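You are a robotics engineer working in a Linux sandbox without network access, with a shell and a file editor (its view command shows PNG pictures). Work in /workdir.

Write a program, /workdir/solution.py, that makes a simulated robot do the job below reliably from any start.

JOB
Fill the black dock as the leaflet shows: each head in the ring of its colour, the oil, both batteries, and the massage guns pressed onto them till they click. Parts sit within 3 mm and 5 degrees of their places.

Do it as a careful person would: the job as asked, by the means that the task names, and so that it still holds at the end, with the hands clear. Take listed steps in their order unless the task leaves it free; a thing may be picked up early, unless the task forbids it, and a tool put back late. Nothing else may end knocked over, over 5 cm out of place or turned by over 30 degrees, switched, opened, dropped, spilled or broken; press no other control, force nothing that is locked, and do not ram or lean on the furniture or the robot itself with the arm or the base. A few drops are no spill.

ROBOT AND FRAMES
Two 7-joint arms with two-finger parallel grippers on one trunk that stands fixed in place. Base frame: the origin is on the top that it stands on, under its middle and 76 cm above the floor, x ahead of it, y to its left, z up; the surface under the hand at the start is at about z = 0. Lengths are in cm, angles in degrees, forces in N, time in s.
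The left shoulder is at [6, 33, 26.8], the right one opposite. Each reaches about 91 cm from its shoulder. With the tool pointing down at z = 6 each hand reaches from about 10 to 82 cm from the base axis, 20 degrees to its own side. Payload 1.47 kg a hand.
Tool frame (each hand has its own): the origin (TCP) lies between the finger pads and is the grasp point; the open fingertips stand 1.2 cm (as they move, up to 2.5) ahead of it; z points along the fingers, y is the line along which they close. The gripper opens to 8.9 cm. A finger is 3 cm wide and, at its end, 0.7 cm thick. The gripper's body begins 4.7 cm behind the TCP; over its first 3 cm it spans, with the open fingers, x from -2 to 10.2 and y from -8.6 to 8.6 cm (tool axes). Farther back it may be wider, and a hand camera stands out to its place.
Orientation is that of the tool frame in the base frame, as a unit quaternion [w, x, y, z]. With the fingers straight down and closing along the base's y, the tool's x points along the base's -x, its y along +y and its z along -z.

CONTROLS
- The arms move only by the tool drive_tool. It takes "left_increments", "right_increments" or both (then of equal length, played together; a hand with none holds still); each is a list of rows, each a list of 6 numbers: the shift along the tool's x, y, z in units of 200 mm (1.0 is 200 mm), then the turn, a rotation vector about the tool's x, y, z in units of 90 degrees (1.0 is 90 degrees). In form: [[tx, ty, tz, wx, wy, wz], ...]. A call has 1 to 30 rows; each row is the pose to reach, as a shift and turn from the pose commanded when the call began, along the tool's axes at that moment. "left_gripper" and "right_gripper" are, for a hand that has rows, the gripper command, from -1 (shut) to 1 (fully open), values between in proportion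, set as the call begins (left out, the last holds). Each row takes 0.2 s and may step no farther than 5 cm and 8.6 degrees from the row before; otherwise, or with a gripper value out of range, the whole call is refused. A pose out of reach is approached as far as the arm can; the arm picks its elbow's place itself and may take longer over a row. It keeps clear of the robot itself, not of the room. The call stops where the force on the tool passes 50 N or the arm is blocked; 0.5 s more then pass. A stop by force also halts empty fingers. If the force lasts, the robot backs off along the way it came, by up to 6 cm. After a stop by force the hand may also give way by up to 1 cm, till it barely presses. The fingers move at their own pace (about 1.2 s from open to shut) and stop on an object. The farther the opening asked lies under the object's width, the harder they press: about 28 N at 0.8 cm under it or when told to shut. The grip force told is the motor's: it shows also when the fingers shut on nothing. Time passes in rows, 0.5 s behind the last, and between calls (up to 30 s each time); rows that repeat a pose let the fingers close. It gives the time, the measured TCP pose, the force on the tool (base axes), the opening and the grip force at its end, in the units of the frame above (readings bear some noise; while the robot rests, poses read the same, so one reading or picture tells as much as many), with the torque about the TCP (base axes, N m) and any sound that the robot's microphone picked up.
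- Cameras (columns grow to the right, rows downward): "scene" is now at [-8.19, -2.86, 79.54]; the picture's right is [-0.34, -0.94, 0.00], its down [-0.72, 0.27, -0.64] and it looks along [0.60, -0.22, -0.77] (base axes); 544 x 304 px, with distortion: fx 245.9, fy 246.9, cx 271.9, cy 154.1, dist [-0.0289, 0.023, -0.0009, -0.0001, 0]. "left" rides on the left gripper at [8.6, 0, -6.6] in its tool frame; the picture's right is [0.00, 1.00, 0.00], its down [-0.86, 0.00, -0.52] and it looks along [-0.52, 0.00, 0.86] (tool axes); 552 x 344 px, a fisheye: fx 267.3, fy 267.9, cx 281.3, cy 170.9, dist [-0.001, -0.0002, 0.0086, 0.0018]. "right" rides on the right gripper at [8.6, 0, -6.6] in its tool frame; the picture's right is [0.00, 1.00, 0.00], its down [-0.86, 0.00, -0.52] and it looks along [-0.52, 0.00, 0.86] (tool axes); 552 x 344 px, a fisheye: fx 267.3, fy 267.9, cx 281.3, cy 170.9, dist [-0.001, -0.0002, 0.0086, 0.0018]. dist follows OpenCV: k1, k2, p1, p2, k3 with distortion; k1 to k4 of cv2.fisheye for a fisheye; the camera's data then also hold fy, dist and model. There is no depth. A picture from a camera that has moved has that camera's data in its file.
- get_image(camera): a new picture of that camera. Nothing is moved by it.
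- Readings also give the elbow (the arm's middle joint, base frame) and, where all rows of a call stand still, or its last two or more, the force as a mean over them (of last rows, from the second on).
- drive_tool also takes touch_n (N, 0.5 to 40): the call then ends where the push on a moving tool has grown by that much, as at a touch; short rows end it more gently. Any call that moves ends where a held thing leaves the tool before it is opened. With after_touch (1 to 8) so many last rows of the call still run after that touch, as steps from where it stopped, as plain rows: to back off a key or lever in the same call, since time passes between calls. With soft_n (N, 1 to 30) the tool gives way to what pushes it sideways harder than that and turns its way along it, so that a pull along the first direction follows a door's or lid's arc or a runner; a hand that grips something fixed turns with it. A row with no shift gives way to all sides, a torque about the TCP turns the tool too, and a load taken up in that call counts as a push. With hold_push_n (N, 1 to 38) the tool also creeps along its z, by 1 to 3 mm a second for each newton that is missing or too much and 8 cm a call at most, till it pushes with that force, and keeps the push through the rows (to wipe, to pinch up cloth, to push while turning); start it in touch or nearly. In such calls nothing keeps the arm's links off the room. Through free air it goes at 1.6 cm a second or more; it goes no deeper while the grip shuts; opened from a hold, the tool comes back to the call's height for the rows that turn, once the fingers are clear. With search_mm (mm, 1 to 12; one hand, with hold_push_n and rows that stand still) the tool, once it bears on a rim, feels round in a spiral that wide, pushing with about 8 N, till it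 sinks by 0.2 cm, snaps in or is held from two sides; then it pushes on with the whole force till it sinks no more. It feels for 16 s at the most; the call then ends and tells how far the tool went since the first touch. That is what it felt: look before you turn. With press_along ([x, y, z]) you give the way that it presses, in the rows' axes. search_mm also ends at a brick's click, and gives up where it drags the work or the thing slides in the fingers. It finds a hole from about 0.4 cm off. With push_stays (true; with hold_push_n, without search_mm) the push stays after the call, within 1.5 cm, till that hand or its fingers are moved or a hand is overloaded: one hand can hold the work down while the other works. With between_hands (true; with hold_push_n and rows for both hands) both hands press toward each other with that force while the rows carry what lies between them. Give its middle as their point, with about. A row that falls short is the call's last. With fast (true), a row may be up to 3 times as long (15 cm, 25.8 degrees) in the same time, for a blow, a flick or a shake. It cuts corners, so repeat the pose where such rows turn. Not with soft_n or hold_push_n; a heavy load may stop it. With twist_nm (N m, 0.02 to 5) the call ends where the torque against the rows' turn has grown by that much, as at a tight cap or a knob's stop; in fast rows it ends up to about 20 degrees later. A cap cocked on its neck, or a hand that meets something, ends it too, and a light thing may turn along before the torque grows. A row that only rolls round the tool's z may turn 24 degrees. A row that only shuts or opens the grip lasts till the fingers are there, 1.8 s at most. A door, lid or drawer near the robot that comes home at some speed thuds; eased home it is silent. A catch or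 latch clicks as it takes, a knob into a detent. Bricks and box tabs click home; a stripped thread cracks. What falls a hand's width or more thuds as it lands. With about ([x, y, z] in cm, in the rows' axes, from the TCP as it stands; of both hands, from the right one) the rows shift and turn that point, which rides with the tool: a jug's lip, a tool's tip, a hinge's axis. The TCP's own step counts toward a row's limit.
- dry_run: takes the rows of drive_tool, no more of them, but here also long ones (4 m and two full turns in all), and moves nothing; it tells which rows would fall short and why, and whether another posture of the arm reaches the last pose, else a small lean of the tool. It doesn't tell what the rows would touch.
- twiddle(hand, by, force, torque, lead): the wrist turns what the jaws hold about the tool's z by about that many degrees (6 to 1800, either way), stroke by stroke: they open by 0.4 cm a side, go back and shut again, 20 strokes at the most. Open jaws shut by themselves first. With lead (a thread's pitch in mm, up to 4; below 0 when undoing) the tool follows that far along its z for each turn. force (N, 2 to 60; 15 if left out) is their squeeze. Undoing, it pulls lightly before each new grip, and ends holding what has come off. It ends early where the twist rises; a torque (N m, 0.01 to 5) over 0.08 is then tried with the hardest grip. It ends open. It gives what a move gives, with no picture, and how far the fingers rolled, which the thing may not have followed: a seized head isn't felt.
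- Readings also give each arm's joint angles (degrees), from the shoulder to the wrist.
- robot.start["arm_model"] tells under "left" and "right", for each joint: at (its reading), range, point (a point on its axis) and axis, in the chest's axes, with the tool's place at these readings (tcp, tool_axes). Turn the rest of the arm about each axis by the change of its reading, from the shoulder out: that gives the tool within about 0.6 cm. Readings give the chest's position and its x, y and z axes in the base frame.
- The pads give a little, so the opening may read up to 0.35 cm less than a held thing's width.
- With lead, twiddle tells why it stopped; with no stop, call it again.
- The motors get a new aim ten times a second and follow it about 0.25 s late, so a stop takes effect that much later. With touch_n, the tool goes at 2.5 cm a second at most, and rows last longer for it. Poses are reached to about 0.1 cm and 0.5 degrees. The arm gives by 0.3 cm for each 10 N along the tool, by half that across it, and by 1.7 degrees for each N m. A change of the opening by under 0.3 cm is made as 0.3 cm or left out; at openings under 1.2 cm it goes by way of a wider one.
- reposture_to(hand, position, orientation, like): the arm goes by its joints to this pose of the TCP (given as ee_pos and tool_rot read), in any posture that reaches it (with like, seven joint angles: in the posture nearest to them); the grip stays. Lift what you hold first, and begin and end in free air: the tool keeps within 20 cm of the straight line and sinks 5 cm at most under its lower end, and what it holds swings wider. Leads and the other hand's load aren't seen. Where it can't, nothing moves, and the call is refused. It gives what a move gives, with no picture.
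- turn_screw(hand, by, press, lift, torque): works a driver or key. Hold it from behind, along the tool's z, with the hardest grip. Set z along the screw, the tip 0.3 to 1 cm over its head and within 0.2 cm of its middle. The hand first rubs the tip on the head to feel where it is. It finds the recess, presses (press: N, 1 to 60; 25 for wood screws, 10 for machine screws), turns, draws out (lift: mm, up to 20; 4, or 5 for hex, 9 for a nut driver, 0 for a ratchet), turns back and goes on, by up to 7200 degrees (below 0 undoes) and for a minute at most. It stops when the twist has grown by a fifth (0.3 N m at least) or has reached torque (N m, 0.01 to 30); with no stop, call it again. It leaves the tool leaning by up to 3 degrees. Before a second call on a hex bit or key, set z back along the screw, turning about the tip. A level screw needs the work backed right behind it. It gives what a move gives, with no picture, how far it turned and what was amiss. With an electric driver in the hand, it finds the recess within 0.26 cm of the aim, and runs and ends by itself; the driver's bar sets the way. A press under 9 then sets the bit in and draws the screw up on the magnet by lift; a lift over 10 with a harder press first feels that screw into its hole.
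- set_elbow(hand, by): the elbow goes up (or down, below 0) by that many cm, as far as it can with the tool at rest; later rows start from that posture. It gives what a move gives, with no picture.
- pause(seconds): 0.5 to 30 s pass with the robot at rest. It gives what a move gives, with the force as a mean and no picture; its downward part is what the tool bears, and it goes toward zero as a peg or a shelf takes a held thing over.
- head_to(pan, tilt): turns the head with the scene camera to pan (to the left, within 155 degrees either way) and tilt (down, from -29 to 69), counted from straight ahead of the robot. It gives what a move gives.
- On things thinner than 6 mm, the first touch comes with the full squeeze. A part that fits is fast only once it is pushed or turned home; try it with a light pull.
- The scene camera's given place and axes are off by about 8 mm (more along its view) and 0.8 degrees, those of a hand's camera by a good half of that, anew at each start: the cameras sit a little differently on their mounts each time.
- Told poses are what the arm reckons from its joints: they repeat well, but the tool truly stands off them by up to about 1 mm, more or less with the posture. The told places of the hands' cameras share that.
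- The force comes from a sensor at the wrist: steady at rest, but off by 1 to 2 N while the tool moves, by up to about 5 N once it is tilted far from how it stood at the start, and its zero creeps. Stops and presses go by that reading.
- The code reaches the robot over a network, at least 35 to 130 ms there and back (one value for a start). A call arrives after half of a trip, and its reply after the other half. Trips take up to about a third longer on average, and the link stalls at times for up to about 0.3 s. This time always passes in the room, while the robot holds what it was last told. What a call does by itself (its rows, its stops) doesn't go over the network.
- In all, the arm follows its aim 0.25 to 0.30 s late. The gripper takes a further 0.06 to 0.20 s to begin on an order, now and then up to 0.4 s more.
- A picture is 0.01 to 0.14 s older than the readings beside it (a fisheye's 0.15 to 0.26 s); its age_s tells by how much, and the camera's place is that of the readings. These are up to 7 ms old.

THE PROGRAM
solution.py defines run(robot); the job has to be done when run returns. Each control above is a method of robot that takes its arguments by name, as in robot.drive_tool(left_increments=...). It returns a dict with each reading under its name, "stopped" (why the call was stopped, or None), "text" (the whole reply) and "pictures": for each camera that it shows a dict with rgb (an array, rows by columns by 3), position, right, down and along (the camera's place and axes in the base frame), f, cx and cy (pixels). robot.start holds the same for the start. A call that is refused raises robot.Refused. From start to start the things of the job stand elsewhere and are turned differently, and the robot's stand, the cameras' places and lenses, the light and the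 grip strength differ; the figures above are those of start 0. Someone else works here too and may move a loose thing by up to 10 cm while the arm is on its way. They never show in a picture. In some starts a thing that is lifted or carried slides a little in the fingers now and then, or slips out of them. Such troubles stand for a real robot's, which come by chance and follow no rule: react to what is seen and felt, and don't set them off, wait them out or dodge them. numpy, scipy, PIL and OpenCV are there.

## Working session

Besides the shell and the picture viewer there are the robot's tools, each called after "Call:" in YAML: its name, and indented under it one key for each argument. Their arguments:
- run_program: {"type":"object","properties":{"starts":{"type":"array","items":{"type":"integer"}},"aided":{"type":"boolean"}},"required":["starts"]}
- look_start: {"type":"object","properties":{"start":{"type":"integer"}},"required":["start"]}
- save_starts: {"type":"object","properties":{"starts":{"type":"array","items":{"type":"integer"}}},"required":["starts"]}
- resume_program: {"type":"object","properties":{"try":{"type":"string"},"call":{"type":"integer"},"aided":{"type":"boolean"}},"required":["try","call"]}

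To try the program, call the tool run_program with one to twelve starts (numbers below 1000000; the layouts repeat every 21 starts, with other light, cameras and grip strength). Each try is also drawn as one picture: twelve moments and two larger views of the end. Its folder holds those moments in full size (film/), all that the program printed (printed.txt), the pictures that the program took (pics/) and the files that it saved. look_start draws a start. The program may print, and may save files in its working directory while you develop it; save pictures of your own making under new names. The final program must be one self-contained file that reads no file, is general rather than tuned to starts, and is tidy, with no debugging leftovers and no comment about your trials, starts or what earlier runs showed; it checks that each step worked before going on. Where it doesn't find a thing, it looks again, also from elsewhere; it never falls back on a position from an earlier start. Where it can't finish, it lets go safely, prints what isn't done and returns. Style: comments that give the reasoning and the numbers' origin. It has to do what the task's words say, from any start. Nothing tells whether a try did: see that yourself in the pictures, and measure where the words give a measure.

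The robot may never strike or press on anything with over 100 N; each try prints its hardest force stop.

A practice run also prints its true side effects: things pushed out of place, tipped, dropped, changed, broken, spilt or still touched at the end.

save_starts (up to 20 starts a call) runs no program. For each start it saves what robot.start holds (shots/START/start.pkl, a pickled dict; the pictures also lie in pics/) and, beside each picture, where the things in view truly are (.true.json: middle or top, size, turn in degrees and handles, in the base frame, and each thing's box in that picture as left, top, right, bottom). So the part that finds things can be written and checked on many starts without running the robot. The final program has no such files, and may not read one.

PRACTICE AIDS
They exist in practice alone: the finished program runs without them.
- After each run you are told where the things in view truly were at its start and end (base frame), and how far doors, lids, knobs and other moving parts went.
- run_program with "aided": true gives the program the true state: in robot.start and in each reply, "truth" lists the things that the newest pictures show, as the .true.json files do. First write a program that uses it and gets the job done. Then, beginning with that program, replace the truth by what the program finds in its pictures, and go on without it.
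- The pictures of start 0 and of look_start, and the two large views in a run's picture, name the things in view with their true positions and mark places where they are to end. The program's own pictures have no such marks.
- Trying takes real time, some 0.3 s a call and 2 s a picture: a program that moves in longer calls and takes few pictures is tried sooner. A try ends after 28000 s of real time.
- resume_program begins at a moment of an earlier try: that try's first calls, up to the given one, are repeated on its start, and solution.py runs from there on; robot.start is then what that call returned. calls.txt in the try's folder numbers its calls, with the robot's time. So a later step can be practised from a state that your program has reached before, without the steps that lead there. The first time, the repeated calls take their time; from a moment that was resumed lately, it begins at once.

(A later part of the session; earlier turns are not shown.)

```bash
cd /workdir; cat src/a_geometry.py src/b_shapes.py src/c_arm.py
```

```text
import collections
import contextlib
import copy
import functools
import heapq
import itertools

import cv2
import numpy as np
from scipy.spatial import ConvexHull, cKDTree
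from scipy.spatial.transform import Rotation

# ---------------------------------------------------------------------------------------------
# Geometry. Lengths are in cm, angles in degrees, poses are 4 x 4 matrices.
# ---------------------------------------------------------------------------------------------

X, Y, Z = np.eye(3)


def unit(v):
    return v / (np.linalg.norm(v, axis=-1, keepdims=True) + 1e-12)


def pose(position=(0, 0, 0), axes=np.eye(3)):
    result = np.eye(4)
    result[:3, :3], result[:3, 3] = axes, position
    return result


def turn(axis, degrees):
    return pose(axes=Rotation.from_rotvec(axis * np.radians(degrees)).as_matrix())


def inverse(p):
    return pose(-p[:3, 3] @ p[:3, :3], p[:3, :3].T)


def apply(p, points):
    return points @ p[:3, :3].T + p[:3, 3]


def apply_all(poses, point):
    return poses[:, :3, :3] @ point + poses[:, :3, 3]


def spin(p):
    """A pose's turn as a rotation vector, in radians."""
    return Rotation.from_matrix(p[:3, :3]).as_rotvec()


def angle_between(a, b):
    return np.degrees(np.arccos(np.clip(unit(a) @ unit(b), -1, 1)))


def heading(v):
    return np.degrees(np.arctan2(v[1], v[0]))


def wrap(degrees, period=360):
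    return (degrees + period / 2) % period - period / 2


def gap(a, b):
    """The distance and the angle between two poses."""
    cosine = (np.trace(a[:3, :3].T @ b[:3, :3]) - 1) / 2
    return np.linalg.norm(a[:3, 3] - b[:3, 3]), np.degrees(np.arccos(np.clip(cosine, -1, 1)))


class Solid:
    """A convex piece of one colour, kept as its corners and as the planes of its faces."""

    def __init__(self, colour, corners):
        hull = ConvexHull(corners)
        self.colour = colour
        self.corners = hull.points[hull.vertices]
        self.triangles = hull.points[hull.simplices]
        self.normals = hull.equations[:, :3]
        self.planes = np.unique(hull.equations.round(4), axis=0)
        self.centre = (self.corners.min(0) + self.corners.max(0)) / 2
        self.radius = np.linalg.norm(self.corners - self.centre, axis=1).max()

    def distance(self, points):
        """How far points lie outside (below 0: inside); off a corner it errs on the near side."""
        return (points @ self.planes[:, :3].T + self.planes[:, 3]).max(1)

    def entry(self, eye, rays):
        """How far from the eye each ray enters the piece (inf: it passes by)."""
        depth = np.full(len(rays), np.inf)
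        to_centre = self.centre - eye
        near = np.flatnonzero(to_centre @ to_centre - (rays @ to_centre) ** 2 < self.radius ** 2)
        if len(near):
            slope = rays[near] @ self.planes[:, :3].T + 1e-12
            reach = -(self.planes[:, :3] @ eye + self.planes[:, 3]) / slope
            first = np.where(slope < 0, reach, 0).max(1)
            last = np.where(slope > 0, reach, np.inf).min(1)
            depth[near] = np.where(first < last, first, np.inf)
        return depth

    def sample(self, spacing):
        """Points about that far apart on the surface, and their normals."""
        points, normals = [], []
        for (a, b, c), normal in zip(self.triangles, self.normals):
            count = int(max(np.linalg.norm(b - a), np.linalg.norm(c - a)) / spacing * 2) + 2
            u, v = (np.mgrid[:count, :count].reshape(2, -1, 1) + 0.3) / count
            points.append((a + u * (b - a) + v * (c - a))[(u + v)[:, 0] < 1])
            normals.append(np.tile(normal, (len(points[-1]), 1)))
        points, normals = np.vstack(points), np.vstack(normals)
        cells = np.c_[np.floor(points / spacing), np.round(0.8 * normals)]
        keep = np.unique(cells, axis=0, return_index=True)[1]
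        return points[keep], normals[keep]


def section(z, width, depth, corner=None):
    """A level outline about the z axis: an ellipse, or a rectangle with rounded corners."""
    a = np.radians(np.arange(28) * 360 / 28 + 180 / 28)
    c, s = np.cos(a), np.sin(a)
    if corner is None:
        return np.c_[width / 2 * c, depth / 2 * s, np.full(28, z)] * [1.004, 1.004, 1]
    return np.c_[np.sign(c) * (width / 2 - corner) + corner * c,
                 np.sign(s) * (depth / 2 - corner) + corner * s, np.full(28, z)]


def loft(colour, sections, at=np.eye(4)):
    return Solid(colour, apply(at, np.vstack([section(*s) for s in sections])))


def lathe(colour, profile, at=np.eye(4)):
    """A turned piece from (height, radius) pairs."""
    return loft(colour, [(z, 2 * r, 2 * r) for z, r in profile], at)


def egg(z, radius, half_height, start=-80):
    """The profile of an ellipsoid, from the latitude start to its top."""
    a = np.radians(np.linspace(start, 84, 10))
    return list(zip(z + half_height * np.sin(a), radius * np.cos(a)))


def block(colour, xs, ys, zs):
    return Solid(colour, np.array(list(itertools.product(xs, ys, zs)), float))


# ---------------------------------------------------------------------------------------------
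# The things of the job, as measured from pictures and by touch. Each has its origin under its
# middle (a gun: under its handle) and its z upward when it stands as it does in the dock.
# ---------------------------------------------------------------------------------------------

class Shape:
    """Convex pieces, and points spread evenly over their outer surface.

    key: the colour by which it is sought. period: the turn about z after which it looks the
    same (0: it is round). rests: the ways it can lie besides standing, as turns from upright.
    yaws: the turns at which it is sought, if not all.
    """

    def __init__(self, solids, key=None, period=360, rests=(), spacing=0.4, yaws=None):
        self.solids, self.key, self.period, self.yaws = solids, key, period, yaws
        self.rests = [np.eye(4)] + [turn(*rest) for rest in rests]
        self.corners = np.vstack([solid.corners for solid in solids])
        self.centre = (self.corners.min(0) + self.corners.max(0)) / 2
        self.radius = np.linalg.norm(self.corners - self.centre, axis=1).max()
        self.height = self.corners[:, 2].max()
        self.spacing = spacing

    def skin(self):
        """Points on the outer surface, their normals and their colours."""
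        points, normals, colours = [], [], []
        for solid in self.solids:
            p, n = solid.sample(self.spacing)
            bare = np.ones(len(p), bool)
            for other in self.solids:
                if other is not solid:
                    bare &= other.distance(p + 0.01 * n) > 0
            points.append(p[bare])
            normals.append(n[bare])
            colours += [solid.colour] * bare.sum()
        return np.vstack(points), np.vstack(normals), np.array(colours)

    def marks(self):
        """Some 200 points of the skin. Small patches and the key colour count for more."""
        colours = self.skin[2]
        groups = [np.flatnonzero(colours == colour) for colour in sorted(set(colours) - {''})]
        shares = np.array([len(group) ** 0.5 for group in groups])
        key = sorted(set(colours) - {''}).index(self.key)
        shares[key] = max(shares[key], 0.4 * shares.sum())
        draw = np.random.default_rng(0)
        keep = np.hstack([draw.permutation(group)[:int(200 * share / shares.sum())]
                          for group, share in zip(groups, shares)])
        return [values[keep] for values in self.skin]

    def halo(self):
        """Some 200 points outside the shape's hull, at various distances, and their normals."""
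        hull = Solid('', np.vstack([solid.corners for solid in self.solids if solid.colour]))
        points, normals = hull.sample(self.spacing)
        flanks = 1 + 9 * (abs(normals[:, 2]) < 0.7)     # they make the outline as seen from above
        keep = np.random.default_rng(0).choice(len(points), 200, p=flanks / flanks.sum())
        away = np.linspace(0.5, 4, 200)[:, None] * self.spacing
        return points[keep] + away * normals[keep], normals[keep]


def head(colour, crown, period=0, rests=((Y, 90), (Y, 180))):
    """All heads share a black stem and a collar of their own colour."""
    stem = lathe('black', [(0, 0.55), (0.2, 0.7), (2.2, 0.7)])
    collar = lathe(colour, [(2.2, 1.1), (3.0, 1.1)])
    return Shape([stem, collar] + crown, colour, period, rests)


def rod(colour, start, end, radius):
    sphere = lathe(colour, egg(0, radius, radius)).corners
    return Solid(colour, np.r_[sphere + start, sphere + end])


def fork_crown():
    crown = [rod('blue', (-1.05, 0, 3.43), (1.05, 0, 3.43), 0.61)]
    for side in (-1, 1):
        crown += [rod('blue', (side * 1.05, 0, 3.43), (side * 1.41, 0, 4.0), 0.61),
                  rod('blue', (side * 1.41, 0, 4.0), (side * 1.41, 0, 5.7), 0.62),
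                  lathe('blue', egg(5.74, 0.77, 0.77), pose((side * 1.41, 0, 0)))]
    return crown


BARREL_HEIGHT = 8.6
BARREL = pose((0, 0, BARREL_HEIGHT)) @ turn(X, 90)      # its z runs toward the nose, the gun's -y
BATTERY_SHOULDER = 5.5

SHAPES = {
    'cushion': head('white', [
        lathe('white', [(3.0, 1.3), (3.35, 1.73), (3.95, 1.73), (4.25, 1.4)]),
        lathe('white', [(4.15, 1.4), (4.45, 1.75), (5.15, 1.75), (5.45, 1.4)]),
        lathe('white', [(5.35, 1.4), (5.65, 1.69), (5.88, 1.69), (6.1, 1.47)])]),
    'wedge': head('yellow', [loft('yellow', [(2.9, 2.1, 2.1), (4.0, 3.65, 2.27), (5.3, 4.07, 1.25),
                                             (6.37, 4.24, 0.5, 0.15)])], 180, [(X, 88)]),
    'fork': head('blue', fork_crown(), 180, [(X, 95)]),
    'bullet': head('red', [lathe('red', egg(4.1, 1.2, 2.74, -24))], rests=[(Y, 90)]),
    'flat': head('green', [lathe('green', [(3.0, 1.1), (3.55, 1.88), (4.86, 1.88), (5.17, 1.73)])]),
    'ball': head('orange', [lathe('orange', egg(4.8, 2.09, 2.09, -62) + egg(4.8, 2.09, 2.09, -54))],
                 rests=[(Y, 72)]),
    'oil': Shape([lathe('purple', [(0, 1.6), (0.1, 1.7), (2.55, 1.7)]),
                  lathe('white', [(2.55, 1.7), (7.1, 1.7)]),
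                  lathe('purple', [(7.1, 1.7), (7.5, 1.66), (8.2, 1.38), (8.4, 0.8)]),
                  lathe('white', [(8.4, 1.05), (9.95, 1.05)])], 'purple', 0, [(Y, 90)]),
    'battery': Shape([loft('teal', [(0, 3.4, 4.0, 0.85), (BATTERY_SHOULDER, 3.4, 4.0, 0.85)]),
                      loft('black', [(BATTERY_SHOULDER, 2.18, 2.76, 0.4), (7.0, 2.18, 2.76, 0.4),
                                     (7.2, 2.0, 2.56, 0.4)]),
                      block('', (-0.7, 0.7), (-0.8, 0.8), (7.2, 7.22))], 'teal', 180, [(X, 90), (Y, 90)]),
    'gun': Shape([loft('black', [(0, 3.42, 4.06, 0.95), (4.3, 3.28, 3.7, 0.95)]),
                  loft('black', [(4.3, 3.28, 3.7, 0.95), (7.6, 3.42, 4.06, 0.95)]),
                  lathe('grey', [(-5.2, 1.5), (-4.85, 2.42), (1.25, 2.5)], BARREL),
                  lathe('teal', [(1.25, 2.5), (1.7, 2.5)], BARREL),
                  lathe('grey', [(1.7, 2.5), (3.1, 2.5), (4.05, 2.17), (4.75, 1.47)], BARREL),
                  lathe('steel', [(4.75, 1.02), (6.15, 1.02)], BARREL),
                  lathe('black', [(-5.22, 1.5), (-5.2, 1.5)], BARREL)],
                 'teal', 360, [(Y, 90), (Y, -90), (X, -90)], 0.5),
}

# The dock's places in the leaflet's order. All holes end 0.8 cm over the table. In these poses
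# the fork and the wedge lie along their row and the guns' noses point at the heads.
DOCK_TOP = 2.8
HOLE_FLOOR = 0.8
RINGS = {'cushion': (7.5, -1.4), 'wedge': (0, -1.4), 'fork': (-7.5, -1.4),
         'bullet': (7.5, -7.2), 'flat': (0, -7.2), 'ball': (-7.5, -7.2)}
WELL = (0, 6.0)
POCKETS = [(7.5, 6.0), (-7.5, 6.0)]
PLACES = ([(kind, pose((*xy, HOLE_FLOOR))) for kind, xy in [*RINGS.items(), ('oil', WELL)]]
          + [('battery', pose((*xy, HOLE_FLOOR))) for xy in POCKETS]
          + [('gun', pose((*xy, HOLE_FLOOR + BATTERY_SHOULDER))) for xy in POCKETS])


def dock_solids():
    """The slab, with rings and holes laid on it as thin discs. A blank colour may look any way."""
    solids = [block('slate', (-11.8, 11.8), (-10, 10), (0, DOCK_TOP))]
    rings = [(SHAPES[kind].key, xy, 1.68, 1.0) for kind, xy in RINGS.items()]
    for colour, xy, outer, inner in rings + [('', WELL, 2.1, 1.85)]:
        at = pose((*xy, DOCK_TOP))
        solids += [lathe(colour, [(0, outer), (0.02, outer)], at),
                   lathe('black', [(0, inner), (0.04, inner)], at)]
    return solids + [loft('', [(0, 4.1, 4.7, 1), (0.02, 4.1, 4.7, 1)], pose((*xy, DOCK_TOP)))
                     for xy in POCKETS]


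def tray_solids():
    """The floor, a peg for a gun, three sockets for heads on the side far from the robot, the rim."""
    solids = [loft('tray', [(0, 27.2, 17.7, 1.2), (0.4, 27.2, 17.7, 1.2)]),
              block('tray', (-2.1, 2.1), (3, 5), (0, 1.9))]
    solids += [lathe('tray', [(0, 1.15), (1.9, 1.15)], pose((x, -4.7, 0))) for x in (-8, 0, 8)]
    for side in (-1, 1):
        solids += [block('tray', (-12.8, 12.8), (side * 8.4, side * 8.85), (0, 1.3)),
                   block('tray', (side * 13.15, side * 13.6), (-8.1, 8.1), (0, 1.3))]
    return solids


def leaflet_solids():
    """A board that leans back on a strut. It is told by how its foot stands out against the table."""
    board = [Solid(colour, np.array([(x, y, z) for x in (-21, 21) for y, z in outline]))
             for colour, outline in (('paper', ((-9.65, 0), (-6.7, 5), (-6.7, 0))),
                                     ('', ((-6.7, 0), (-6.7, 5), (6.2, 26.5), (9.65, 0))))]
    return board + [block('table', (-23, 23), (-12.5, -8), (0, 0.02)),
                    block('', (-24, 24), (-13.5, -7), (0, 0.01))]


SHAPES['dock'] = Shape(dock_solids(), 'slate', spacing=0.6)
SHAPES['tray'] = Shape(tray_solids(), 'tray', 180, spacing=0.8)
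SHAPES['leaflet'] = Shape(leaflet_solids(), 'paper', spacing=1.0, yaws=range(50, 131, 5))     # it faces the work


class Thing:
    def __init__(self, kind, where, shape=None):
        self.kind, self.pose, self.shape = kind, where, shape or SHAPES[kind]
        self.riders = []            # the things that go along when this one is moved
        self.false_alarms = 0       # how often it was thought gone and then found where it had been

    def move_to(self, where):
        for rider in self.riders:
            rider.pose = where @ inverse(self.pose) @ rider.pose
        self.pose = where

    @property
    def centre(self):
        return apply(self.pose, self.shape.centre)

    @property
    def tilt(self):
        return angle_between(self.pose[:3, 2], Z)

    @property
    def points(self):
        return apply(self.pose, self.shape.skin[0])

    def distance(self, points):
        local = apply(inverse(self.pose), points)
        return np.min([solid.distance(local) for solid in self.shape.solids], axis=0)


def floor_under(points, scene):
    """The height of what a part would stand on at these points."""
    floors = np.zeros(len(points))
< truncated lines 339-353 >
...eft': np.array([6, 33, 26.79]), 'right': np.array([6, -33, 26.79])}
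JOINT_SIGNS = {'left': np.array([-1, 1, -1, 1, -1, 1, -1]), 'right': np.ones(7)}
JOINT_POINTS = np.array([(0, 0, 0), (0, 0, 0), (0, 0, 29.3), (5.25, 0, 29.3), (-2.5, 0, 63.55),
                         (-2.5, 0, 63.55), (-10.1, 0, 73.25)])
JOINT_AXES = np.array([Z, Y, Z, Y, Z, Y, Z])
STRETCHED_TOOL = pose((-10.1, 0, 88.24)) @ turn(Z, 180)
# The joints' ranges less 8 degrees: at a limit the robot swings its elbow to make up for it.
# It does so too where the wrist (joint 6) is straight, so that is kept bent. So is the elbow
# (joint 4, straight at 23 degrees), which is also kept up (joint 3).
JOINT_LOW = np.array([-167, -108, -70, 45, -130, 10, -167])
JOINT_HIGH = np.array([167, 110, 70, 165, 130, 140, 167])
# The links' housings as chains of spheres: joint that carries them, radius, line of centres.
# In long reaches the first two pass close over the leaflet.
HOUSINGS = [(1, 3.0, [(0, 8, 0), (0, 8, 11)]),
            (1, 5.1, [(0, 0, 4), (0, 0, 12), (0, 0, 20)]),
            (2, 4.8, [(0, 0, 20), (4, 0, 29), (5.25, -6, 29.3)]),
            (3, 4.6, [(5.25, -10, 29.3), (-1.5, -9, 41), (-2.5, 0, 42), (-2.5, 0, 48)]),
            (4, 4.2, [(-2.5, 0, 48), (-2.5, -4, 63)]),
            (5, 4.3, [(-2.5, 0, 63.5), (-10.1, 0, 64), (-10.1, 0, 72)])]
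SPHERES = [(joint, radius, point) for joint, radius, line in HOUSINGS
           for a, b in zip(line, line[1:]) for point in np.linspace(a, b, 4)]
SPHERE_JOINTS, SPHERE_RADII, SPHERE_CENTRES = map(np.array, zip(*SPHERES))

BACK = -13              # no camera sees behind the robot, so the elbows keep ahead of this x
FULL_OPENING = 8.9
OVER_LOOSE_PARTS = 15   # a gun in a tray reaches up to 11.5 cm, the fingertips 2.5 cm below the TCP
DOWN = turn(Y, 180)
TINTS = np.arange(-0.8, 1.2, 0.02)      # steps for the logarithms of red over green and over blue


def link_poses(side, joints):
    angles = np.radians(joints) * JOINT_SIGNS[side]
    steps = np.tile(np.eye(4), (7, 1, 1))
    steps[:, :3, :3] = Rotation.from_rotvec(JOINT_AXES * angles[:, None]).as_matrix()
    steps[:, :3, 3] = JOINT_POINTS - np.einsum('nij,nj->ni', steps[:, :3, :3], JOINT_POINTS)
    steps[0, :3, 3] += SHOULDERS[side]
    return np.array(list(itertools.accumulate(steps, np.matmul)))


def housings(side, joints):
    links = link_poses(side, joints)[SPHERE_JOINTS]
    return np.einsum('nij,nj->ni', links[:, :3, :3], SPHERE_CENTRES) + links[:, :3, 3]


def follow(side, joints, path):
    """The joint angles along a path, or None if the arm cannot go it.

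    The robot takes the least joint motion that does each step, so the same is done here.
    """
    postures = []
    for goal in path:
        for _ in range(6):
            links = link_poses(side, joints)
            tool = links[-1] @ STRETCHED_TOOL
            error = np.r_[(goal[:3, 3] - tool[:3, 3]) / 100, spin(goal @ inverse(tool))]
            if np.abs(error).max() < 2e-3:
                break
            axes = np.einsum('nij,nj->ni', links[:, :3, :3], JOINT_AXES)
            points = np.einsum('nij,nj->ni', links[:, :3, :3], JOINT_POINTS) + links[:, :3, 3]
            jacobian = np.c_[np.cross(axes, tool[:3, 3] - points) / 100, axes].T * JOINT_SIGNS[side]
            step = jacobian.T @ np.linalg.solve(jacobian @ jacobian.T + 1e-5 * np.eye(6), error)
            joints = joints + np.degrees(step)
        else:
            return None
        if (joints < JOINT_LOW).any() or (joints > JOINT_HIGH).any():
            return None
        postures.append(joints)
    return postures


def fingertip(opening):
    """How far the fingertips stand ahead of the TCP: they swing on links 5.5 cm long."""
    return np.sqrt(5.5 ** 2 - (opening / 2 - 0.9) ** 2) - 3.0


@functools.lru_cache(None)
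def gripper(tenths):
    """The gripper in the tool frame, opened by so many tenths of a cm."""
    inner, tip = tenths / 20, fingertip(tenths / 10)
    solids = [block('robot', (-2.5, 2.5), (-5.2, 5.2), (-9, -4.7)),
              block('robot', (-3.8, 3.8), (-5.2, 5.2), (-15, -7)),
              block('robot', (-6, -3), (-1.8, 1.8), (-12, -8)),
              block('robot', (3.8, 8), (-1.5, 1.5), (-13, -9.5)),
              block('robot', (7.5, 11.5), (-1.6, 1.6), (-10.5, -6.4))]
    fingers = []
    for side in (-1, 1):
        for half_width, outline in (
                (1.6, [(0, 0), (0.75, 0), (1.4, -1.3), (1.4, -4), (0, -4)]),
                (1.3, [(0, -3.9), (1.6, -3.3), (4.9, -7), (4.9, -8.5), (-1, -7)])):
            fingers.append(Solid('robot', np.array([(x, side * (inner + y), tip + z)
                                                    for x in (-half_width, half_width)
                                                    for y, z in outline])))
    return Shape(fingers), Shape(solids, spacing=1.0)


def gripper_points(opening):
    return np.vstack([shape.skin[0] for shape in gripper(round(opening * 10))])


def hand_pose(position, yaw, lean=(0, 0, 0)):
    """A tool that points down, turned by yaw (180: its camera away from the robot), then leant."""
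    leaning = Rotation.from_rotvec(lean, degrees=True).as_matrix()
    return pose(position, leaning) @ turn(Z, yaw) @ DOWN


def yaw_and_lean(tool):
    lean = unit(np.cross(-Z, tool[:3, 2])) * angle_between(-Z, tool[:3, 2])
    return heading(Rotation.from_rotvec(-lean, degrees=True).apply(-tool[:3, 0])), lean


def shifted(p, by):
    return pose(by) @ p


def glide(start, goal, long_way=False, step=2.8):
    """Poses from start to goal, easing in and out.

    The fastest step is 1.5 times the mean one, so that rows keep under 5 cm and 8.6 degrees.
    """
    (yaw0, lean0), (yaw1, lean1) = yaw_and_lean(start), yaw_and_lean(goal)
    swing = wrap(yaw1 - yaw0)
    swing -= 360 * np.sign(swing) * long_way
    shift = goal[:3, 3] - start[:3, 3]
    count = int(max(np.linalg.norm(shift) / step,
                    (abs(swing) + np.linalg.norm(lean1 - lean0)) / 5.4)) + 2
    t = np.arange(1, count + 1) / count
    return [hand_pose(start[:3, 3] + s * shift, yaw0 + s * swing, lean0 + s * (lean1 - lean0))
            for s in t * t * (3 - 2 * t)]


class Room:
    """Tells how far the robot keeps from the table, a set of things and loose points."""

    FAR = 1.6       # no wider gap is ever asked for

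    def __init__(self, things, points):
        self.things = things
        clouds = [thing.points for thing in things] + [points]
        self.owners = np.repeat(np.arange(len(clouds)), [len(cloud) for cloud in clouds])
        self.tree = cKDTree(np.vstack(clouds))

    def clearance(self, points):
        distance, nearest = self.tree.query(points, distance_upper_bound=self.FAR)
        least = min(distance.min(), points[:, 2].min(), self.FAR)
        # Close to a thing its skin's points are too far apart to tell, so its faces are asked.
        owners = self.owners[nearest[distance < 1]]
        for owner in np.unique(owners[owners < len(self.things)]):
            least = min(least, self.things[owner].distance(points[distance < 1][owners == owner]).min())
        return least

    def arm_clearance(self, side, joints):
        centres = housings(side, joints)
        distance = self.tree.query(centres, distance_upper_bound=10)[0]
        return (np.min([distance, centres[:, 2], centres[:, 0] - BACK], axis=0) - SPHERE_RADII).min()


class Setback(Exception):
    """A step did not work; the robot looks again and tries anew."""


class Arm:
    # Where an arm waits: over its own side, high enough to clear the leaflet (26.5 cm) even
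    # where reposture_to sinks by 5 cm, and with the elbow up.
    HOMES = {'left': ((45, 40, 36), (-10, -15, 0, 112, 0, 84, -10)),
             'right': ((48, -48, 36), (-20, -5, 0, 102, 0, 83, -20))}

    def __init__(self, robot, side, readings):
        self.robot, self.side, self.readings = robot, side, readings
        self.home = hand_pose(self.HOMES[side][0], 180)
        self.mount = np.eye(4)      # the camera's true pose from its told one
        self.calibrated = False
        self.tints = np.zeros((len(TINTS) - 1,) * 2)    # how often the camera has seen each
        self.load = None            # the Thing in the fingers
        self.hold = None            # its pose in the tool frame
        self.width = None           # the opening at which the fingers met it

    def bulk_at_home(self):
        centres = housings(self.side, np.array(self.HOMES[self.side][1]))
        return np.vstack([apply(self.home, gripper_points(FULL_OPENING)[::10])]
                         + [centres + np.outer(SPHERE_RADII, way) for way in (X, -X, Y, -Y, -Z)])

    def reading(self, name):
        return np.array(self.readings[f'{self.side}_{name}'], float)

    @property
    def tool(self):
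        w, x, y, z = self.reading('tool_rot')
        return pose(self.reading('ee_pos'), Rotation.from_quat([x, y, z, w]).as_matrix())

    @property
    def joints(self):
        return self.reading('joint angles')

    @property
    def opening(self):
        return float(np.clip(self.reading('width'), 0, FULL_OPENING))

    @property
    def slipped(self):
        """Has the load left the pads? While it is held, the opening varies by a millimetre or two."""
        return bool(self.load) and self.opening < self.width - 0.5

    def check_grip(self):
        if self.slipped:
            raise Setback(f'the {self.load.kind} has slipped out')

    def call(self, control, **arguments):
        reply = getattr(self.robot, control)(**arguments)
        self.readings.update(reply)
        return reply

    def drive(self, path, opening=None, **options):
        """Send the tool along poses. Returns the last reply, which tells of any stop."""
        if opening is not None:
            options[f'{self.side}_gripper'] = float(np.clip(2 * opening / FULL_OPENING - 1, -1, 1))
        base = self.tool
        for first in range(0, len(path), 30):
            steps = [inverse(base) @ p for p in path[first:first + 30]]
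            rows = [[*(step[:3, 3] / 20).tolist(), *(spin(step) / (np.pi / 2)).tolist()]
                    for step in steps]
            reply = self.call('drive_tool', **{f'{self.side}_increments': rows}, **options)
            if reply['stopped']:
                break
            base = base @ steps[-1]
        return reply

    def go(self, path, opening=None):
        """Go through free air. The last pose is repeated till the arm has caught up with it."""
        self.check_grip()
        stopped = self.drive(path + [path[-1]] * 2, opening)['stopped']
        if stopped:
            raise Setback(stopped)
        if gap(self.tool, path[-1])[0] > 1:
            raise Setback(f'the {self.side} arm fell short of a pose')

    def move(self, goal, opening=None):
        self.go(glide(self.tool, goal), opening)

    def feel(self, goal, force, step=0.5):
        """Go straight toward goal till something is met. Returns how much of the way is left."""
        start = self.tool
        count = int(gap(start, goal)[0] / step) + 1
        self.drive([pose(p, goal[:3, :3]) for p in
                    np.linspace(start[:3, 3], goal[:3, 3], count + 1)[1:]] + [goal], touch_n=force)
        return (goal[:3, 3] - self.tool[:3, 3]) @ unit(goal[:3, 3] - start[:3, 3])

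    def feel_for_hole(self, force):
        """Presses the load down on the rim that it has met, and feels round till it sinks in."""
        self.drive([self.tool] * 3, hold_push_n=force, search_mm=4, press_along=(-self.tool[2, :3]).tolist())

    def set_fingers(self, opening):
        self.drive([self.tool] * 2, opening)

    def raise_elbow(self):
        """Round trips of the hand let the elbow sag to one side, which shows in the third joint."""
        if abs(self.joints[2]) > 25:
            with contextlib.suppress(self.robot.Refused):
                self.call('set_elbow', hand=self.side, by=30)

    def unfold(self):
        """Rise and go home by the joints, which also puts the elbow back up."""
        position, joints = self.HOMES[self.side]
        x, y, z, w = Rotation.from_matrix(self.home[:3, :3]).as_quat().tolist()
        with contextlib.suppress(self.robot.Refused):
            self.drive(glide(self.tool, shifted(self.tool, Z * max(position[2] - self.tool[2, 3], 0))),
                       None if self.load else FULL_OPENING)
            self.call('reposture_to', hand=self.side, position=list(position),
                      orientation=[w, x, y, z], like=list(joints))

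    def strain(self, tools):
        """A cost for leaning and for twisting the wrist, for many tool poses at once.

        It is endless out of reach: the wrist, 24.7 cm behind the TCP, gets 69 cm from the shoulder.
        """
        tools = np.reshape(tools, (-1, 4, 4))
        wrists = apply_all(tools, -24.7 * Z) - SHOULDERS[self.side]
        leans = np.degrees(np.arccos(np.clip(-tools[:, 2, 2], -1, 1)))
        twists = wrap(heading([tools[:, 0, 0] - tools[:, 1, 1], tools[:, 1, 0] + tools[:, 0, 1]])
                      - heading(wrists.T))
        return np.where(np.linalg.norm(wrists, axis=1) < 69, leans ** 2 / 30 + twists ** 2 / 400, np.inf)

    def route(self, onward, room, opening, load=None, start=None):
        """A way up, across as low as is clear, and down, from which the poses onward can be gone.

        load: points of a carried thing in the tool frame. start: a pose and posture to begin at.
        Returns the way and the posture at the end of onward, or None.
        """
        (tool, joints), goal = start or (self.tool, self.joints), onward[0]
        points = gripper_points(opening)[::5]
        if load is not None:
            points = np.vstack([points, load[::3]])
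        # Where the hand starts or ends close to something, it must at least come no closer.
        least = min([0.7] + [room.clearance(apply(p, points)) for p in (tool, goal)]) - 0.2
        # A load is carried low in case it slips; an empty hand clears all that may have been moved.
        lowest = max(tool[2, 3], goal[2, 3], OVER_LOOSE_PARTS if load is None else 0)
        for long_way in (False, True):
            for height in lowest + np.arange(0, max(38 - lowest, 1), 2):
                up, over = (shifted(p, Z * (height - p[2, 3])) for p in (tool, goal))
                across = glide(up, over, long_way)
                if any(room.clearance(apply(p, points)) < 1.5 for p in across):
                    continue
                path = ((glide(tool, up) if height > tool[2, 3] else []) + across
                        + (glide(over, goal) if height > goal[2, 3] else []))
                postures = follow(self.side, joints, path + onward)
                if postures is None:
                    break
                if (all(room.arm_clearance(self.side, q) > 1 for q in postures)
                        and all(room.clearance(apply(p, points)) > least for p in path)):
                    return path, postures[-1]
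        return None
```

```bash
cd /workdir; tail -8 src/b_shapes.py; head -12 src/c_arm.py; cat src/d_vision.py
```

```text
    """The height of what a part would stand on at these points."""
    floors = np.zeros(len(points))
    for thing in scene:
        if thing.kind in ('tray', 'dock'):
            base = thing.shape.solids[0]
            inside = base.distance(apply(inverse(thing.pose), points) * (1, 1, 0) + base.centre) < 0
            floors[inside] = base.corners[:, 2].max()
    return floors


# ---------------------------------------------------------------------------------------------
# The arms: kinematics, the room that they take up, and moves.
# ---------------------------------------------------------------------------------------------

# The joints of an arm stretched upward, from its shoulder (robot.start["arm_model"]). They turn
# about z and y by turns; the left arm counts its z joints the other way round.
SHOULDERS = {'left': np.array([6, 33, 26.79]), 'right': np.array([6, -33, 26.79])}
JOINT_SIGNS = {'left': np.array([-1, 1, -1, 1, -1, 1, -1]), 'right': np.ones(7)}
JOINT_POINTS = np.array([(0, 0, 0), (0, 0, 0), (0, 0, 29.3), (5.25, 0, 29.3), (-2.5, 0, 63.55),
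                         (-2.5, 0, 63.55), (-10.1, 0, 73.25)])


# ---------------------------------------------------------------------------------------------
# Seeing with the hand cameras. Colours tell roughly where a thing is; fitting its outline to the
# picture's edges then places it to a few tenths of a millimetre.
# ---------------------------------------------------------------------------------------------

# Hue from, hue to and least saturation of the bright colours. The table's wood has a hue of
# about 38 and a saturation under 0.5.
HUES = {'red': (-20, 12, 0.4), 'orange': (12, 36, 0.62), 'yellow': (36, 70, 0.58),
        'green': (95, 156, 0.3), 'teal': (156, 198, 0.28), 'blue': (200, 245, 0.36),
        'purple': (248, 315, 0.24)}
LABELS = ['unseen', 'wood', 'black', 'dark', 'light', 'white', *HUES]
# How well each label of a pixel goes with a thing's colour, in light and in shade.
LOOKS = {'black': {'black': 1, 'dark': 0.85}, 'slate': {'dark': 1, 'black': 0.9, 'light': 0.6},
         'grey': {'light': 1, 'white': 1, 'dark': 1}, 'tray': {'light': 1, 'white': 1, 'dark': 1},
         'steel': {'light': 1, 'white': 1, 'dark': 1, 'black': 1, 'wood': 0.5},
         'white': {'white': 1, 'light': 0.75, 'dark': 0.3},
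         'paper': {'light': 1, 'white': 1, 'dark': 0.9, 'black': 0.8}, 'table': {'wood': 1},
         **{colour: {colour: 1} for colour in HUES}}
MATCH = {colour: np.array([looks.get(label, 0) for label in LABELS]) for colour, looks in LOOKS.items()}
LIT_WOOD = np.array([1.0, 0.89, 0.69])      # the table's colour where the grey trays look grey
TABLE = ((20, -95), (76, 45))               # the part of the table that the arms can work on
FIELD = 295                                 # pixels from the centre: beyond is the fisheye's rim


def on_table(points):
    return ((points[:, :2] > TABLE[0]) & (points[:, :2] < TABLE[1])).all(1)


def thinned(points, spacing):
    return points[np.unique(np.round(points / spacing), axis=0, return_index=True)[1]]


def balanced(picture, tally):
    """The picture freed of its camera's cast and exposure, with the lit wood as the reference.

    A cast can make grey look like wood. But most pixels are of one of these two tints, and no
    cast changes the step between them. tally counts the tints in all of a camera's pictures.
    """
    rgb = picture.astype(np.float32) / 255
    sample = cv2.resize(rgb, None, fx=0.25, fy=0.25, interpolation=cv2.INTER_AREA).reshape(-1, 3)
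    sample = sample[sample.min(1) > 0.3 * np.median(sample)]
    tints = np.log(sample[:, :1] / sample[:, 1:])
    tally += np.histogram2d(*tints.T, bins=[TINTS, TINTS])[0]
    counts = cv2.GaussianBlur(tally, (0, 0), 1)
    step = np.round(-np.log(LIT_WOOD[1:]) / (TINTS[1] - TINTS[0])).astype(int)
    pairs = counts * np.roll(counts, step, (0, 1))
    wood_tint = TINTS[list(np.unravel_index(pairs.argmax(), pairs.shape))]
    wood = sample[np.linalg.norm(tints - wood_tint, axis=1) < 0.15]
    if len(wood) < 150:
        return rgb * (LIT_WOOD * np.exp([0, *wood_tint]) / np.percentile(sample, 80)).astype(np.float32)
    lit = np.median(wood[wood[:, 0] >= np.percentile(wood[:, 0], 60)], axis=0)
    return rgb * (LIT_WOOD / lit).astype(np.float32)


def label_pixels(rgb):
    hue, saturation, value = cv2.split(cv2.cvtColor(cv2.GaussianBlur(rgb, (0, 0), 0.7),
                                                    cv2.COLOR_RGB2HSV))
    # A white part is hardly lighter than a tray, so it is told by outshining what lies round it.
    around = cv2.medianBlur(np.clip(value * 150, 0, 255).astype(np.uint8), 81) / 150
    tests = {colour: ((hue - low) % 360 < high - low) & (saturation > least) & (value > 0.16)
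             for colour, (low, high, least) in HUES.items()}
    tests.update(black=value < 0.3, wood=(abs(hue - 38) < 25) & (saturation > 0.21),
                 dark=value < 0.6, white=value > 1.14 * around)
    return np.select(list(tests.values()), [LABELS.index(name) for name in tests],
                     LABELS.index('light'))


class View:
    """A picture from a hand's camera, with what that hand hides in it."""

    def __init__(self, picture, arm):
        self.arm, self.tool = arm, arm.tool
        self.rgb = balanced(picture['rgb'], arm.tints)
        self.labels = label_pixels(self.rgb)
        axes = Rotation.from_matrix(np.array([picture[k] for k in ('right', 'down', 'along')]).T)
        self.told = pose(picture['position'], axes.as_matrix())
        self.focal = np.array([picture['f'], picture['fy']])
        self.middle = np.array([picture['cx'], picture['cy']])
        self.lens = np.array(picture['dist'], float)
        self.blockers = [Thing('fingers', arm.tool, gripper(round(arm.opening * 10))[0])]
        if arm.load:
            self.blockers.append(Thing(arm.load.kind, arm.tool @ arm.hold))

    @property
    def camera(self):
        return self.told @ self.arm.mount

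    @property
    def eye(self):
        return self.camera[:3, 3]

    def project(self, points):
        local = apply(inverse(self.camera), points)
        off_axis = np.hypot(local[..., 0], local[..., 1]) + 1e-9
        angle = np.arctan2(off_axis, local[..., 2])
        bent = angle * np.polyval([*self.lens[::-1], 1], angle * angle)
        return local[..., :2] * (bent / off_axis)[..., None] * self.focal + self.middle

    def rays(self, pixels):
        flat = (pixels - self.middle) / self.focal
        bent = np.linalg.norm(flat, axis=1, keepdims=True)
        angle = bent / np.polyval([*self.lens[::-1], 1], bent * bent)
        return np.c_[unit(flat) * np.sin(angle), np.cos(angle)] @ self.camera[:3, :3].T

    def shows(self, pixels):
        # The gripper's body fills the lowest rows.
        height, width = self.labels.shape
        return ((pixels > 5).all(-1) & (pixels < (width - 6, height - 20)).all(-1)
                & (np.linalg.norm(pixels - self.middle, axis=-1) < FIELD))

    def labels_at(self, points):
        pixels = self.project(points)
        shown = self.shows(pixels)
        x, y = np.moveaxis(np.where(shown[..., None], pixels + 0.5, 0).astype(int), -1, 0)
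        return self.labels[y, x] * shown

    def cast(self, points, things):
        """Where the line of sight to each point first meets a thing: distance, solid, colour."""
        rays = unit(points - self.eye)
        depth = np.full(len(rays), np.inf)
        solids = np.full(len(rays), None)
        for thing in things:
            to_centre = thing.centre - self.eye
            near = np.flatnonzero(to_centre @ to_centre - (rays @ to_centre) ** 2
                                  < thing.shape.radius ** 2)
            if len(near):
                eye, local = apply(inverse(thing.pose), self.eye), rays[near] @ thing.pose[:3, :3]
                for solid in thing.shape.solids:
                    entry = solid.entry(eye, local)
                    nearer = entry < depth[near]
                    depth[near[nearer]], solids[near[nearer]] = entry[nearer], solid
        return depth, solids, np.array([s.colour if s else 'nothing' for s in solids], object)

    def without(self, things, but=()):
        """The view with the pixels blanked that these things account for, but for some colours."""
        height, width = self.labels.shape
        grid = np.stack(np.meshgrid(np.arange(1.5, width, 4), np.arange(1.5, height, 4)), -1)
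        met = self.cast(self.eye + self.rays(grid.reshape(-1, 2)), things)[2]
        covered = ~np.isin(met, ['nothing', *but]).reshape(grid.shape[:2])
        covered = cv2.resize(covered.astype(np.uint8), (width, height), interpolation=cv2.INTER_NEAREST)
        view = copy.copy(self)
        view.labels = np.where(cv2.dilate(covered, np.ones((5, 5), np.uint8)), 0, self.labels)
        return view

    def scene_for(self, thing, scene):
        hand = self.blockers[:1] if thing is self.arm.load else self.blockers
        return [thing] + hand + [other for other in scene if other is not thing]

    def outline(self, thing, scene):
        """Points where the thing's visible colours end, the outward normals there, the colours."""
        eye = apply(inverse(thing.pose), self.eye)
        points, normals, owners = [], [], []
        for solid in thing.shape.solids:
            sight = unit(solid.centre - eye)
            across = unit(np.cross(sight, (0.3, 0.5, 0.8)))
            rays = solid.corners - eye
            flat = (rays @ np.c_[across, np.cross(sight, across)]
                    / np.maximum(rays @ sight, 1e-3)[:, None])
            starts = solid.corners[cv2.convexHull(flat.astype(np.float32), returnPoints=False)[:, 0]]
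            ends = np.roll(starts, -1, 0)
            planes = np.cross(unit(starts - eye), unit(ends - eye))
            lengths = np.linalg.norm(planes, axis=1) * self.focal[0]
            total = np.cumsum(lengths)
            at = np.arange(0, total[-1], max(2.5, total[-1] / 130))
            side = np.searchsorted(total, at, 'right')
            part = ((total[side] - at) / lengths[side])[:, None]
            points.append(starts[side] * part + ends[side] * (1 - part))
            normals.append(unit(planes[side]) * -np.sign(planes[side] @ sight)[:, None])
            owners += [solid] * len(side)
        points = apply(thing.pose, np.vstack(points))
        normals, owners = np.vstack(normals) @ thing.pose[:3, :3].T, np.array(owners)
        shown = self.shows(self.project(points))
        points, normals, owners = points[shown], normals[shown], owners[shown]
        pixel = normals * np.linalg.norm(points - self.eye, axis=1, keepdims=True) / self.focal[0]
        _, solids, colours = self.cast(np.r_[points - 0.7 * pixel, points + 2 * pixel],
                                       self.scene_for(thing, scene))
        inside, outside = np.split(colours, 2)
        keep = ((solids[:len(points)] == owners) & (inside != outside) & (outside != 'robot')
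                & (inside != '') & (outside != ''))
        return points[keep], normals[keep], inside[keep]

    def edges(self, points, normals, colours, reach):
        """Seeks an edge along each normal, within reach pixels, that has the colour on its inside.

        Returns its offset in pixels, its strength, and the pixels that a cm makes there.
        """
        pixels = self.project(points)
        outward = (self.project(points + 0.01 * normals) - pixels) / 0.01
        scale = np.linalg.norm(outward, axis=1)
        outward /= scale[:, None]
        offsets = np.arange(-reach - 2.25, reach + 2.3, 0.5)
        line = pixels[:, None] + outward[:, None] * offsets[:, None]
        sideways = outward[:, None, ::-1] * (1, -1)
        profile = sum(cv2.remap(self.rgb, (line + k * sideways).astype(np.float32), None,
                                cv2.INTER_CUBIC) for k in (-1, 0, 1)) / 3
        strength = np.linalg.norm(profile[:, 3:] - profile[:, :-3], axis=2)
        labels = cv2.remap(self.labels.astype(np.uint8), line.astype(np.float32), None,
                           cv2.INTER_NEAREST)
        inside = np.take_along_axis(np.array([MATCH[colour] for colour in colours]), labels, 1)
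        offsets = offsets[:-3] + 0.75
        behind = inside[:, np.maximum(np.arange(len(offsets)) - 2, 0)]
        merit = strength * (0.25 + behind) * np.exp(-0.8 * (offsets / reach) ** 2)
        rows, best = np.arange(len(points)), merit.argmax(1)
        for _ in range(3):
            best = np.clip(best, 1, len(offsets) - 2)
            before, peak, after = (strength[rows, best + k] for k in (-1, 0, 1))
            found = offsets[best] + 0.5 * np.clip(
                0.5 * (before - after) / np.minimum(before - 2 * peak + after, -1e-6), -1, 1)
            best = best + (after > peak) - (before > peak).astype(int)
        return found, peak, scale


def nudge(changes):
    """The pose of a shift and a rotation vector; also for many at once."""
    poses = np.tile(np.eye(4), (*changes.shape[:-1], 1, 1))
    poses[..., :3, 3] = changes[..., :3]
    poses[..., :3, :3] = Rotation.from_rotvec(changes[..., 3:]).as_matrix()
    return poses


class Belief:
    """Where a thing is expected, and how far it may be off: cm and degrees along the given axes."""

    def __init__(self, thing, shifts, turns, axes=np.eye(3), centre=None):
        self.thing, self.expected = thing, thing.pose
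        self.pivot = thing.shape.centre if centre is None else centre
        self.weights = np.kron(np.eye(2), axes.T) / np.r_[shifts, np.radians(turns)][:, None]

    def error(self):
        return np.r_[apply(self.thing.pose, self.pivot) - apply(self.expected, self.pivot),
                     spin(self.thing.pose @ inverse(self.expected))]


def sliding(thing, rise=1e-3):
    return Belief(thing, (2, 2, rise), (1e-3, 1e-3, 15))


def tumbled(thing):
    return Belief(thing, (2, 2, 1), (15, 15, 15))


# The hands' cameras sit some 0.4 cm and 0.5 degrees off their told places.
MOUNT_WEIGHTS = np.diag(1 / np.r_[[0.4] * 3, np.radians([0.5] * 3)])
EDGE_NOISE = 1.0    # pixels; well above one point's scatter, as neighbours share their errors


def fit(beliefs, views, scene, reaches=(8, 5, 3, 2), calibrate=None):
    """Moves things till their outlines lie on the pictures' edges (Gauss-Newton).

    calibrate: an arm whose camera's mount is fitted along with them.
    """
    size = 6 * len(beliefs) + 6
    for reach in reaches:
        slopes, offsets, weights = [np.zeros((0, size))], [[]], [[]]
        priors, errors = np.eye(size), np.zeros(size)
        for i, belief in enumerate(beliefs):
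            own = slice(6 * i, 6 * i + 6)
            priors[own, own], errors[own] = belief.weights, belief.error()
            pivot = apply(belief.thing.pose, belief.pivot)
            for view in views:
                points, normals, colours = view.outline(belief.thing, scene)
                if len(points) == 0:
                    continue
                offset, strength, scale = view.edges(points, normals, colours, reach)
                slope = np.zeros((len(points), size))
                slope[:, own] = np.c_[normals, np.cross(points - pivot, normals)]
                if view.arm is calibrate:
                    axes = view.camera[:3, :3]
                    slope[:, -6:] = -np.c_[normals @ axes, np.cross(points - view.eye, normals) @ axes]
                slopes.append(slope * scale[:, None])
                offsets.append(offset)
                weights.append(np.clip(strength / 0.2, 0, 1) ** 2 / EDGE_NOISE ** 2)
        if calibrate:
            priors[-6:, -6:] = MOUNT_WEIGHTS
            errors[-6:] = np.r_[calibrate.mount[:3, 3], spin(calibrate.mount)]
        slopes, offsets, weights = np.vstack(slopes), np.hstack(offsets), np.hstack(weights)
        stiffness, change = priors.T @ priors, np.zeros(size)
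        for width in np.geomspace(reach, max(reach / 6, 0.5), 6):
            trust = slopes.T * weights / (1 + ((offsets - slopes @ change) / width) ** 2)
            change = np.linalg.solve(trust @ slopes + stiffness, trust @ offsets - stiffness @ errors)
        for belief, step in zip(beliefs, change.reshape(-1, 6)):
            pivot = pose(apply(belief.thing.pose, belief.pivot))
            belief.thing.move_to(pivot @ nudge(step) @ inverse(pivot) @ belief.thing.pose)
        if calibrate:
            calibrate.mount = calibrate.mount @ nudge(change[-6:])


# Things that are really there score 0.5 to 0.9, mistaken ones seldom over 0.4.
LIKELY, CERTAIN = 0.4, 0.55


def judge(thing, views, scene):
    """How well the pictures bear a thing out (0 to 1), and how many of them show enough of it."""
    points, normals, colours = thing.shape.marks
    points, normals = apply(thing.pose, points), normals @ thing.pose[:3, :3].T
    matches, hits, witnesses = [], [], 0
    for view in views:
        facing = np.sum(normals * unit(view.eye - points), 1) > 0.3
        labels = view.labels_at(points)
        depth = view.cast(points, view.scene_for(thing, scene))[0]
        seen = facing & (labels > 0) & (depth > np.linalg.norm(points - view.eye, axis=1) - 0.1)
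        witnesses += seen.sum() > 0.4 * facing.sum()
        matches += [MATCH[colour][label] for colour, label in zip(colours[seen], labels[seen])]
        rim, outward, inside = view.outline(thing, scene)
        if len(rim):
            offset, strength, scale = view.edges(rim, outward, inside, 3)
            beyond = np.array(LABELS)[view.labels_at(rim + 4 * outward / scale[:, None])]
            goes_on = (beyond == inside) & np.isin(beyond, list(HUES))
            hits += list((abs(offset) < 0.7 + 0.04 * scale) & (strength > 0.07) & ~goes_on)
    if not matches or not hits:
        return 0, 0
    return np.mean(matches) * np.mean(hits), witnesses


def colour_scores(shape, poses, views, every=1):
    """For many poses at once: do the shape's colours show, and does its key colour end with it?"""
    points, normals, colours = (values[::every] for values in shape.marks)
    halo, halo_normals = (values[::every] for values in shape.halo)
    axes, origins = poses[:, :3, :3].transpose(0, 2, 1), poses[:, None, :3, 3]
    match = np.array([MATCH[colour] for colour in colours]) ** 3     # favours the plain cases
    gain, seen, spill, rims = np.zeros((4, len(poses)))
    for view in views:
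        sight = np.einsum('hij,hj->hi', axes, unit(view.eye - apply_all(poses, shape.centre)))
        facing, labels = np.maximum(sight @ normals.T, 0), view.labels_at(points @ axes + origins)
        gain += (facing * match[np.arange(len(points)), labels]).sum(1)
        seen += (facing * np.where(labels > 0, 1, 0.3)).sum(1)
        labels = view.labels_at(halo @ axes + origins)
        rim = (abs(sight @ halo_normals.T + 0.15) < 0.5) & (labels > 0)
        spill += (rim & (MATCH[shape.key][labels] == 1)).sum(1)
        rims += rim.sum(1)
    return gain / (seen + 1e-6) * (1 - spill / (rims + 1))


def polish(belief, views, spreads=(0.3, 0.2, 0.12, 0.07)):
    """Moves a thing to where its colours match best, in ever smaller shares of its leeway."""
    thing, draw = belief.thing, np.random.default_rng(0)
    for spread in spreads:
        pivot = pose(apply(thing.pose, belief.pivot))
        steps = np.linalg.solve(belief.weights, draw.normal(0, spread, (6, 60))).T
        poses = pivot @ nudge(np.vstack([np.zeros(6), steps])) @ inverse(pivot) @ thing.pose
        thing.move_to(poses[colour_scores(thing.shape, poses, views).argmax()])
    return thing.pose


def guesses(shape, rest, views, scene):
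    """Poses in which the shape, lying so, would put its key colour on pixels of that colour."""
    points, normals, colours = shape.skin
    keyed = (colours == shape.key) & ((normals @ rest[:3, :3].T)[:, 2] > 0.2)
    anchor = apply(rest, (points[keyed] if keyed.any() else points).mean(0))
    height = anchor[2] - apply(rest, shape.corners)[:, 2].min()
    found, draw = [], np.random.default_rng(0)
    for view in views:
        rays = view.rays(np.argwhere(MATCH[shape.key][view.labels] == 1)[:, ::-1])
        rays = rays[rays[:, 2] < -0.3]
        spots = view.eye + rays * (height - view.eye[2]) / rays[:, 2:]
        # Scattering closes the gaps that glare and other colours leave.
        spots[:, :2] += draw.normal(0, 0.1 * shape.radius, (len(spots), 2))
        spots = thinned(spots[on_table(spots)], 2 * shape.spacing)
        floors = floor_under(spots, scene)
        found.append(spots + (spots - view.eye) * (floors / (height - view.eye[2]))[:, None])
    spots = thinned(np.vstack(found), 2 * shape.spacing)
    yaws = shape.yaws or range(0, (shape.period if abs(rest[2, 2]) > 0.99 else 360) or 1, 15)
    poses = np.array([turn(Z, yaw) @ pose(-anchor) @ rest for yaw in yaws])
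    poses = np.repeat(poses[None], len(spots), 0)
    poses[..., :3, 3] += spots[:, None]
    return poses.reshape(-1, 4, 4)


def likeliest(shape, poses, views, count, least):
    """The few poses, well apart from each other, that the colours speak for most."""
    if len(poses) > 2000:
        rough = np.hstack([colour_scores(shape, batch, views, every=5)
                           for batch in np.array_split(poses, len(poses) // 2000)])
        poses = poses[np.argsort(-rough)[:2000]]
    scores, centres = colour_scores(shape, poses, views), apply_all(poses, shape.centre)
    found = []
    while len(found) < count and scores.max(initial=0) > least:
        best = scores.argmax()
        found.append(poses[best])
        # The product of two turns' matrices is over 2.4 where they differ by under 45 degrees.
        alike = np.einsum('hij,ij->h', poses[:, :3, :3], poses[best, :3, :3]) > 2.4
        scores[alike & (np.linalg.norm(centres - centres[best], axis=1) < 0.3 * shape.radius)] = 0
    return found


def calibrate_roughly(arm, views, dock, leeway):
    """Shifts a camera's mount so that its views, each by itself, see the dock in one place."""
    rows, shifts = [np.diag(0.1 / np.array([leeway, leeway, 1, 1, 1]))], [np.zeros(5)]
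    for view in views:
        seen = Thing('dock', dock.pose)
        polish(sliding(seen), [view], (0.4, 0.2, 0.1))
        fit([sliding(seen, rise=1)], [view], [], (8, 6, 4, 3, 2))
        score, witnesses = judge(seen, [view], [])
        if witnesses and score > LIKELY:
            rows.append(np.c_[np.eye(3, 2), -view.camera[:3, :3]])
            shifts.append(seen.centre - dock.centre)
    x, y, *mount = np.linalg.lstsq(np.vstack(rows), np.hstack(shifts), rcond=None)[0]
    dock.move_to(shifted(dock.pose, (x, y, 0)))
    arm.mount = arm.mount @ pose(mount)


def measure_hold(view, scene):
    """Fits the load anew. Tells whether it could be made out.

    One view tells its turn and its distance worse than the grip keeps them: as a rule it stays
    put or sinks straight down. So a swing about the pads, and then a slide aside, is believed
    only where it explains the picture clearly better.
    """
    arm, part, closing = view.arm, view.arm.load, view.tool[:3, 1]
    level = unit(np.cross(closing, Z))
    axes, between_pads = np.c_[level, closing, np.cross(level, closing)], apply(inverse(arm.hold), Z)
    best, where = 0, view.tool @ arm.hold
    for aside, swing, handicap in ((0.03, 0.05, 0), (0.03, 0.05, 0.03), (0.1, 15, 0.1),
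                                   (1, 0.05, 0.12), (0.3, 70, 0.15)):
        part.pose = view.tool @ arm.hold
        roll = min(swing / 2, 2)
        belief = Belief(part, (aside, 0.08, 1), (roll, swing, roll), axes, between_pads)
        if handicap:
            polish(belief, [view], (0.8, 0.8, 0.5, 0.3, 0.2, 0.1, 0.05))
        fit([belief], [view], scene)
        score = judge(part, [view], scene)[0]
        if score > LIKELY and score - handicap > best:
            best, where = score - handicap, part.pose
    part.pose = view.blockers[1].pose = where
    arm.hold = inverse(view.tool) @ where
    return best > 0
```

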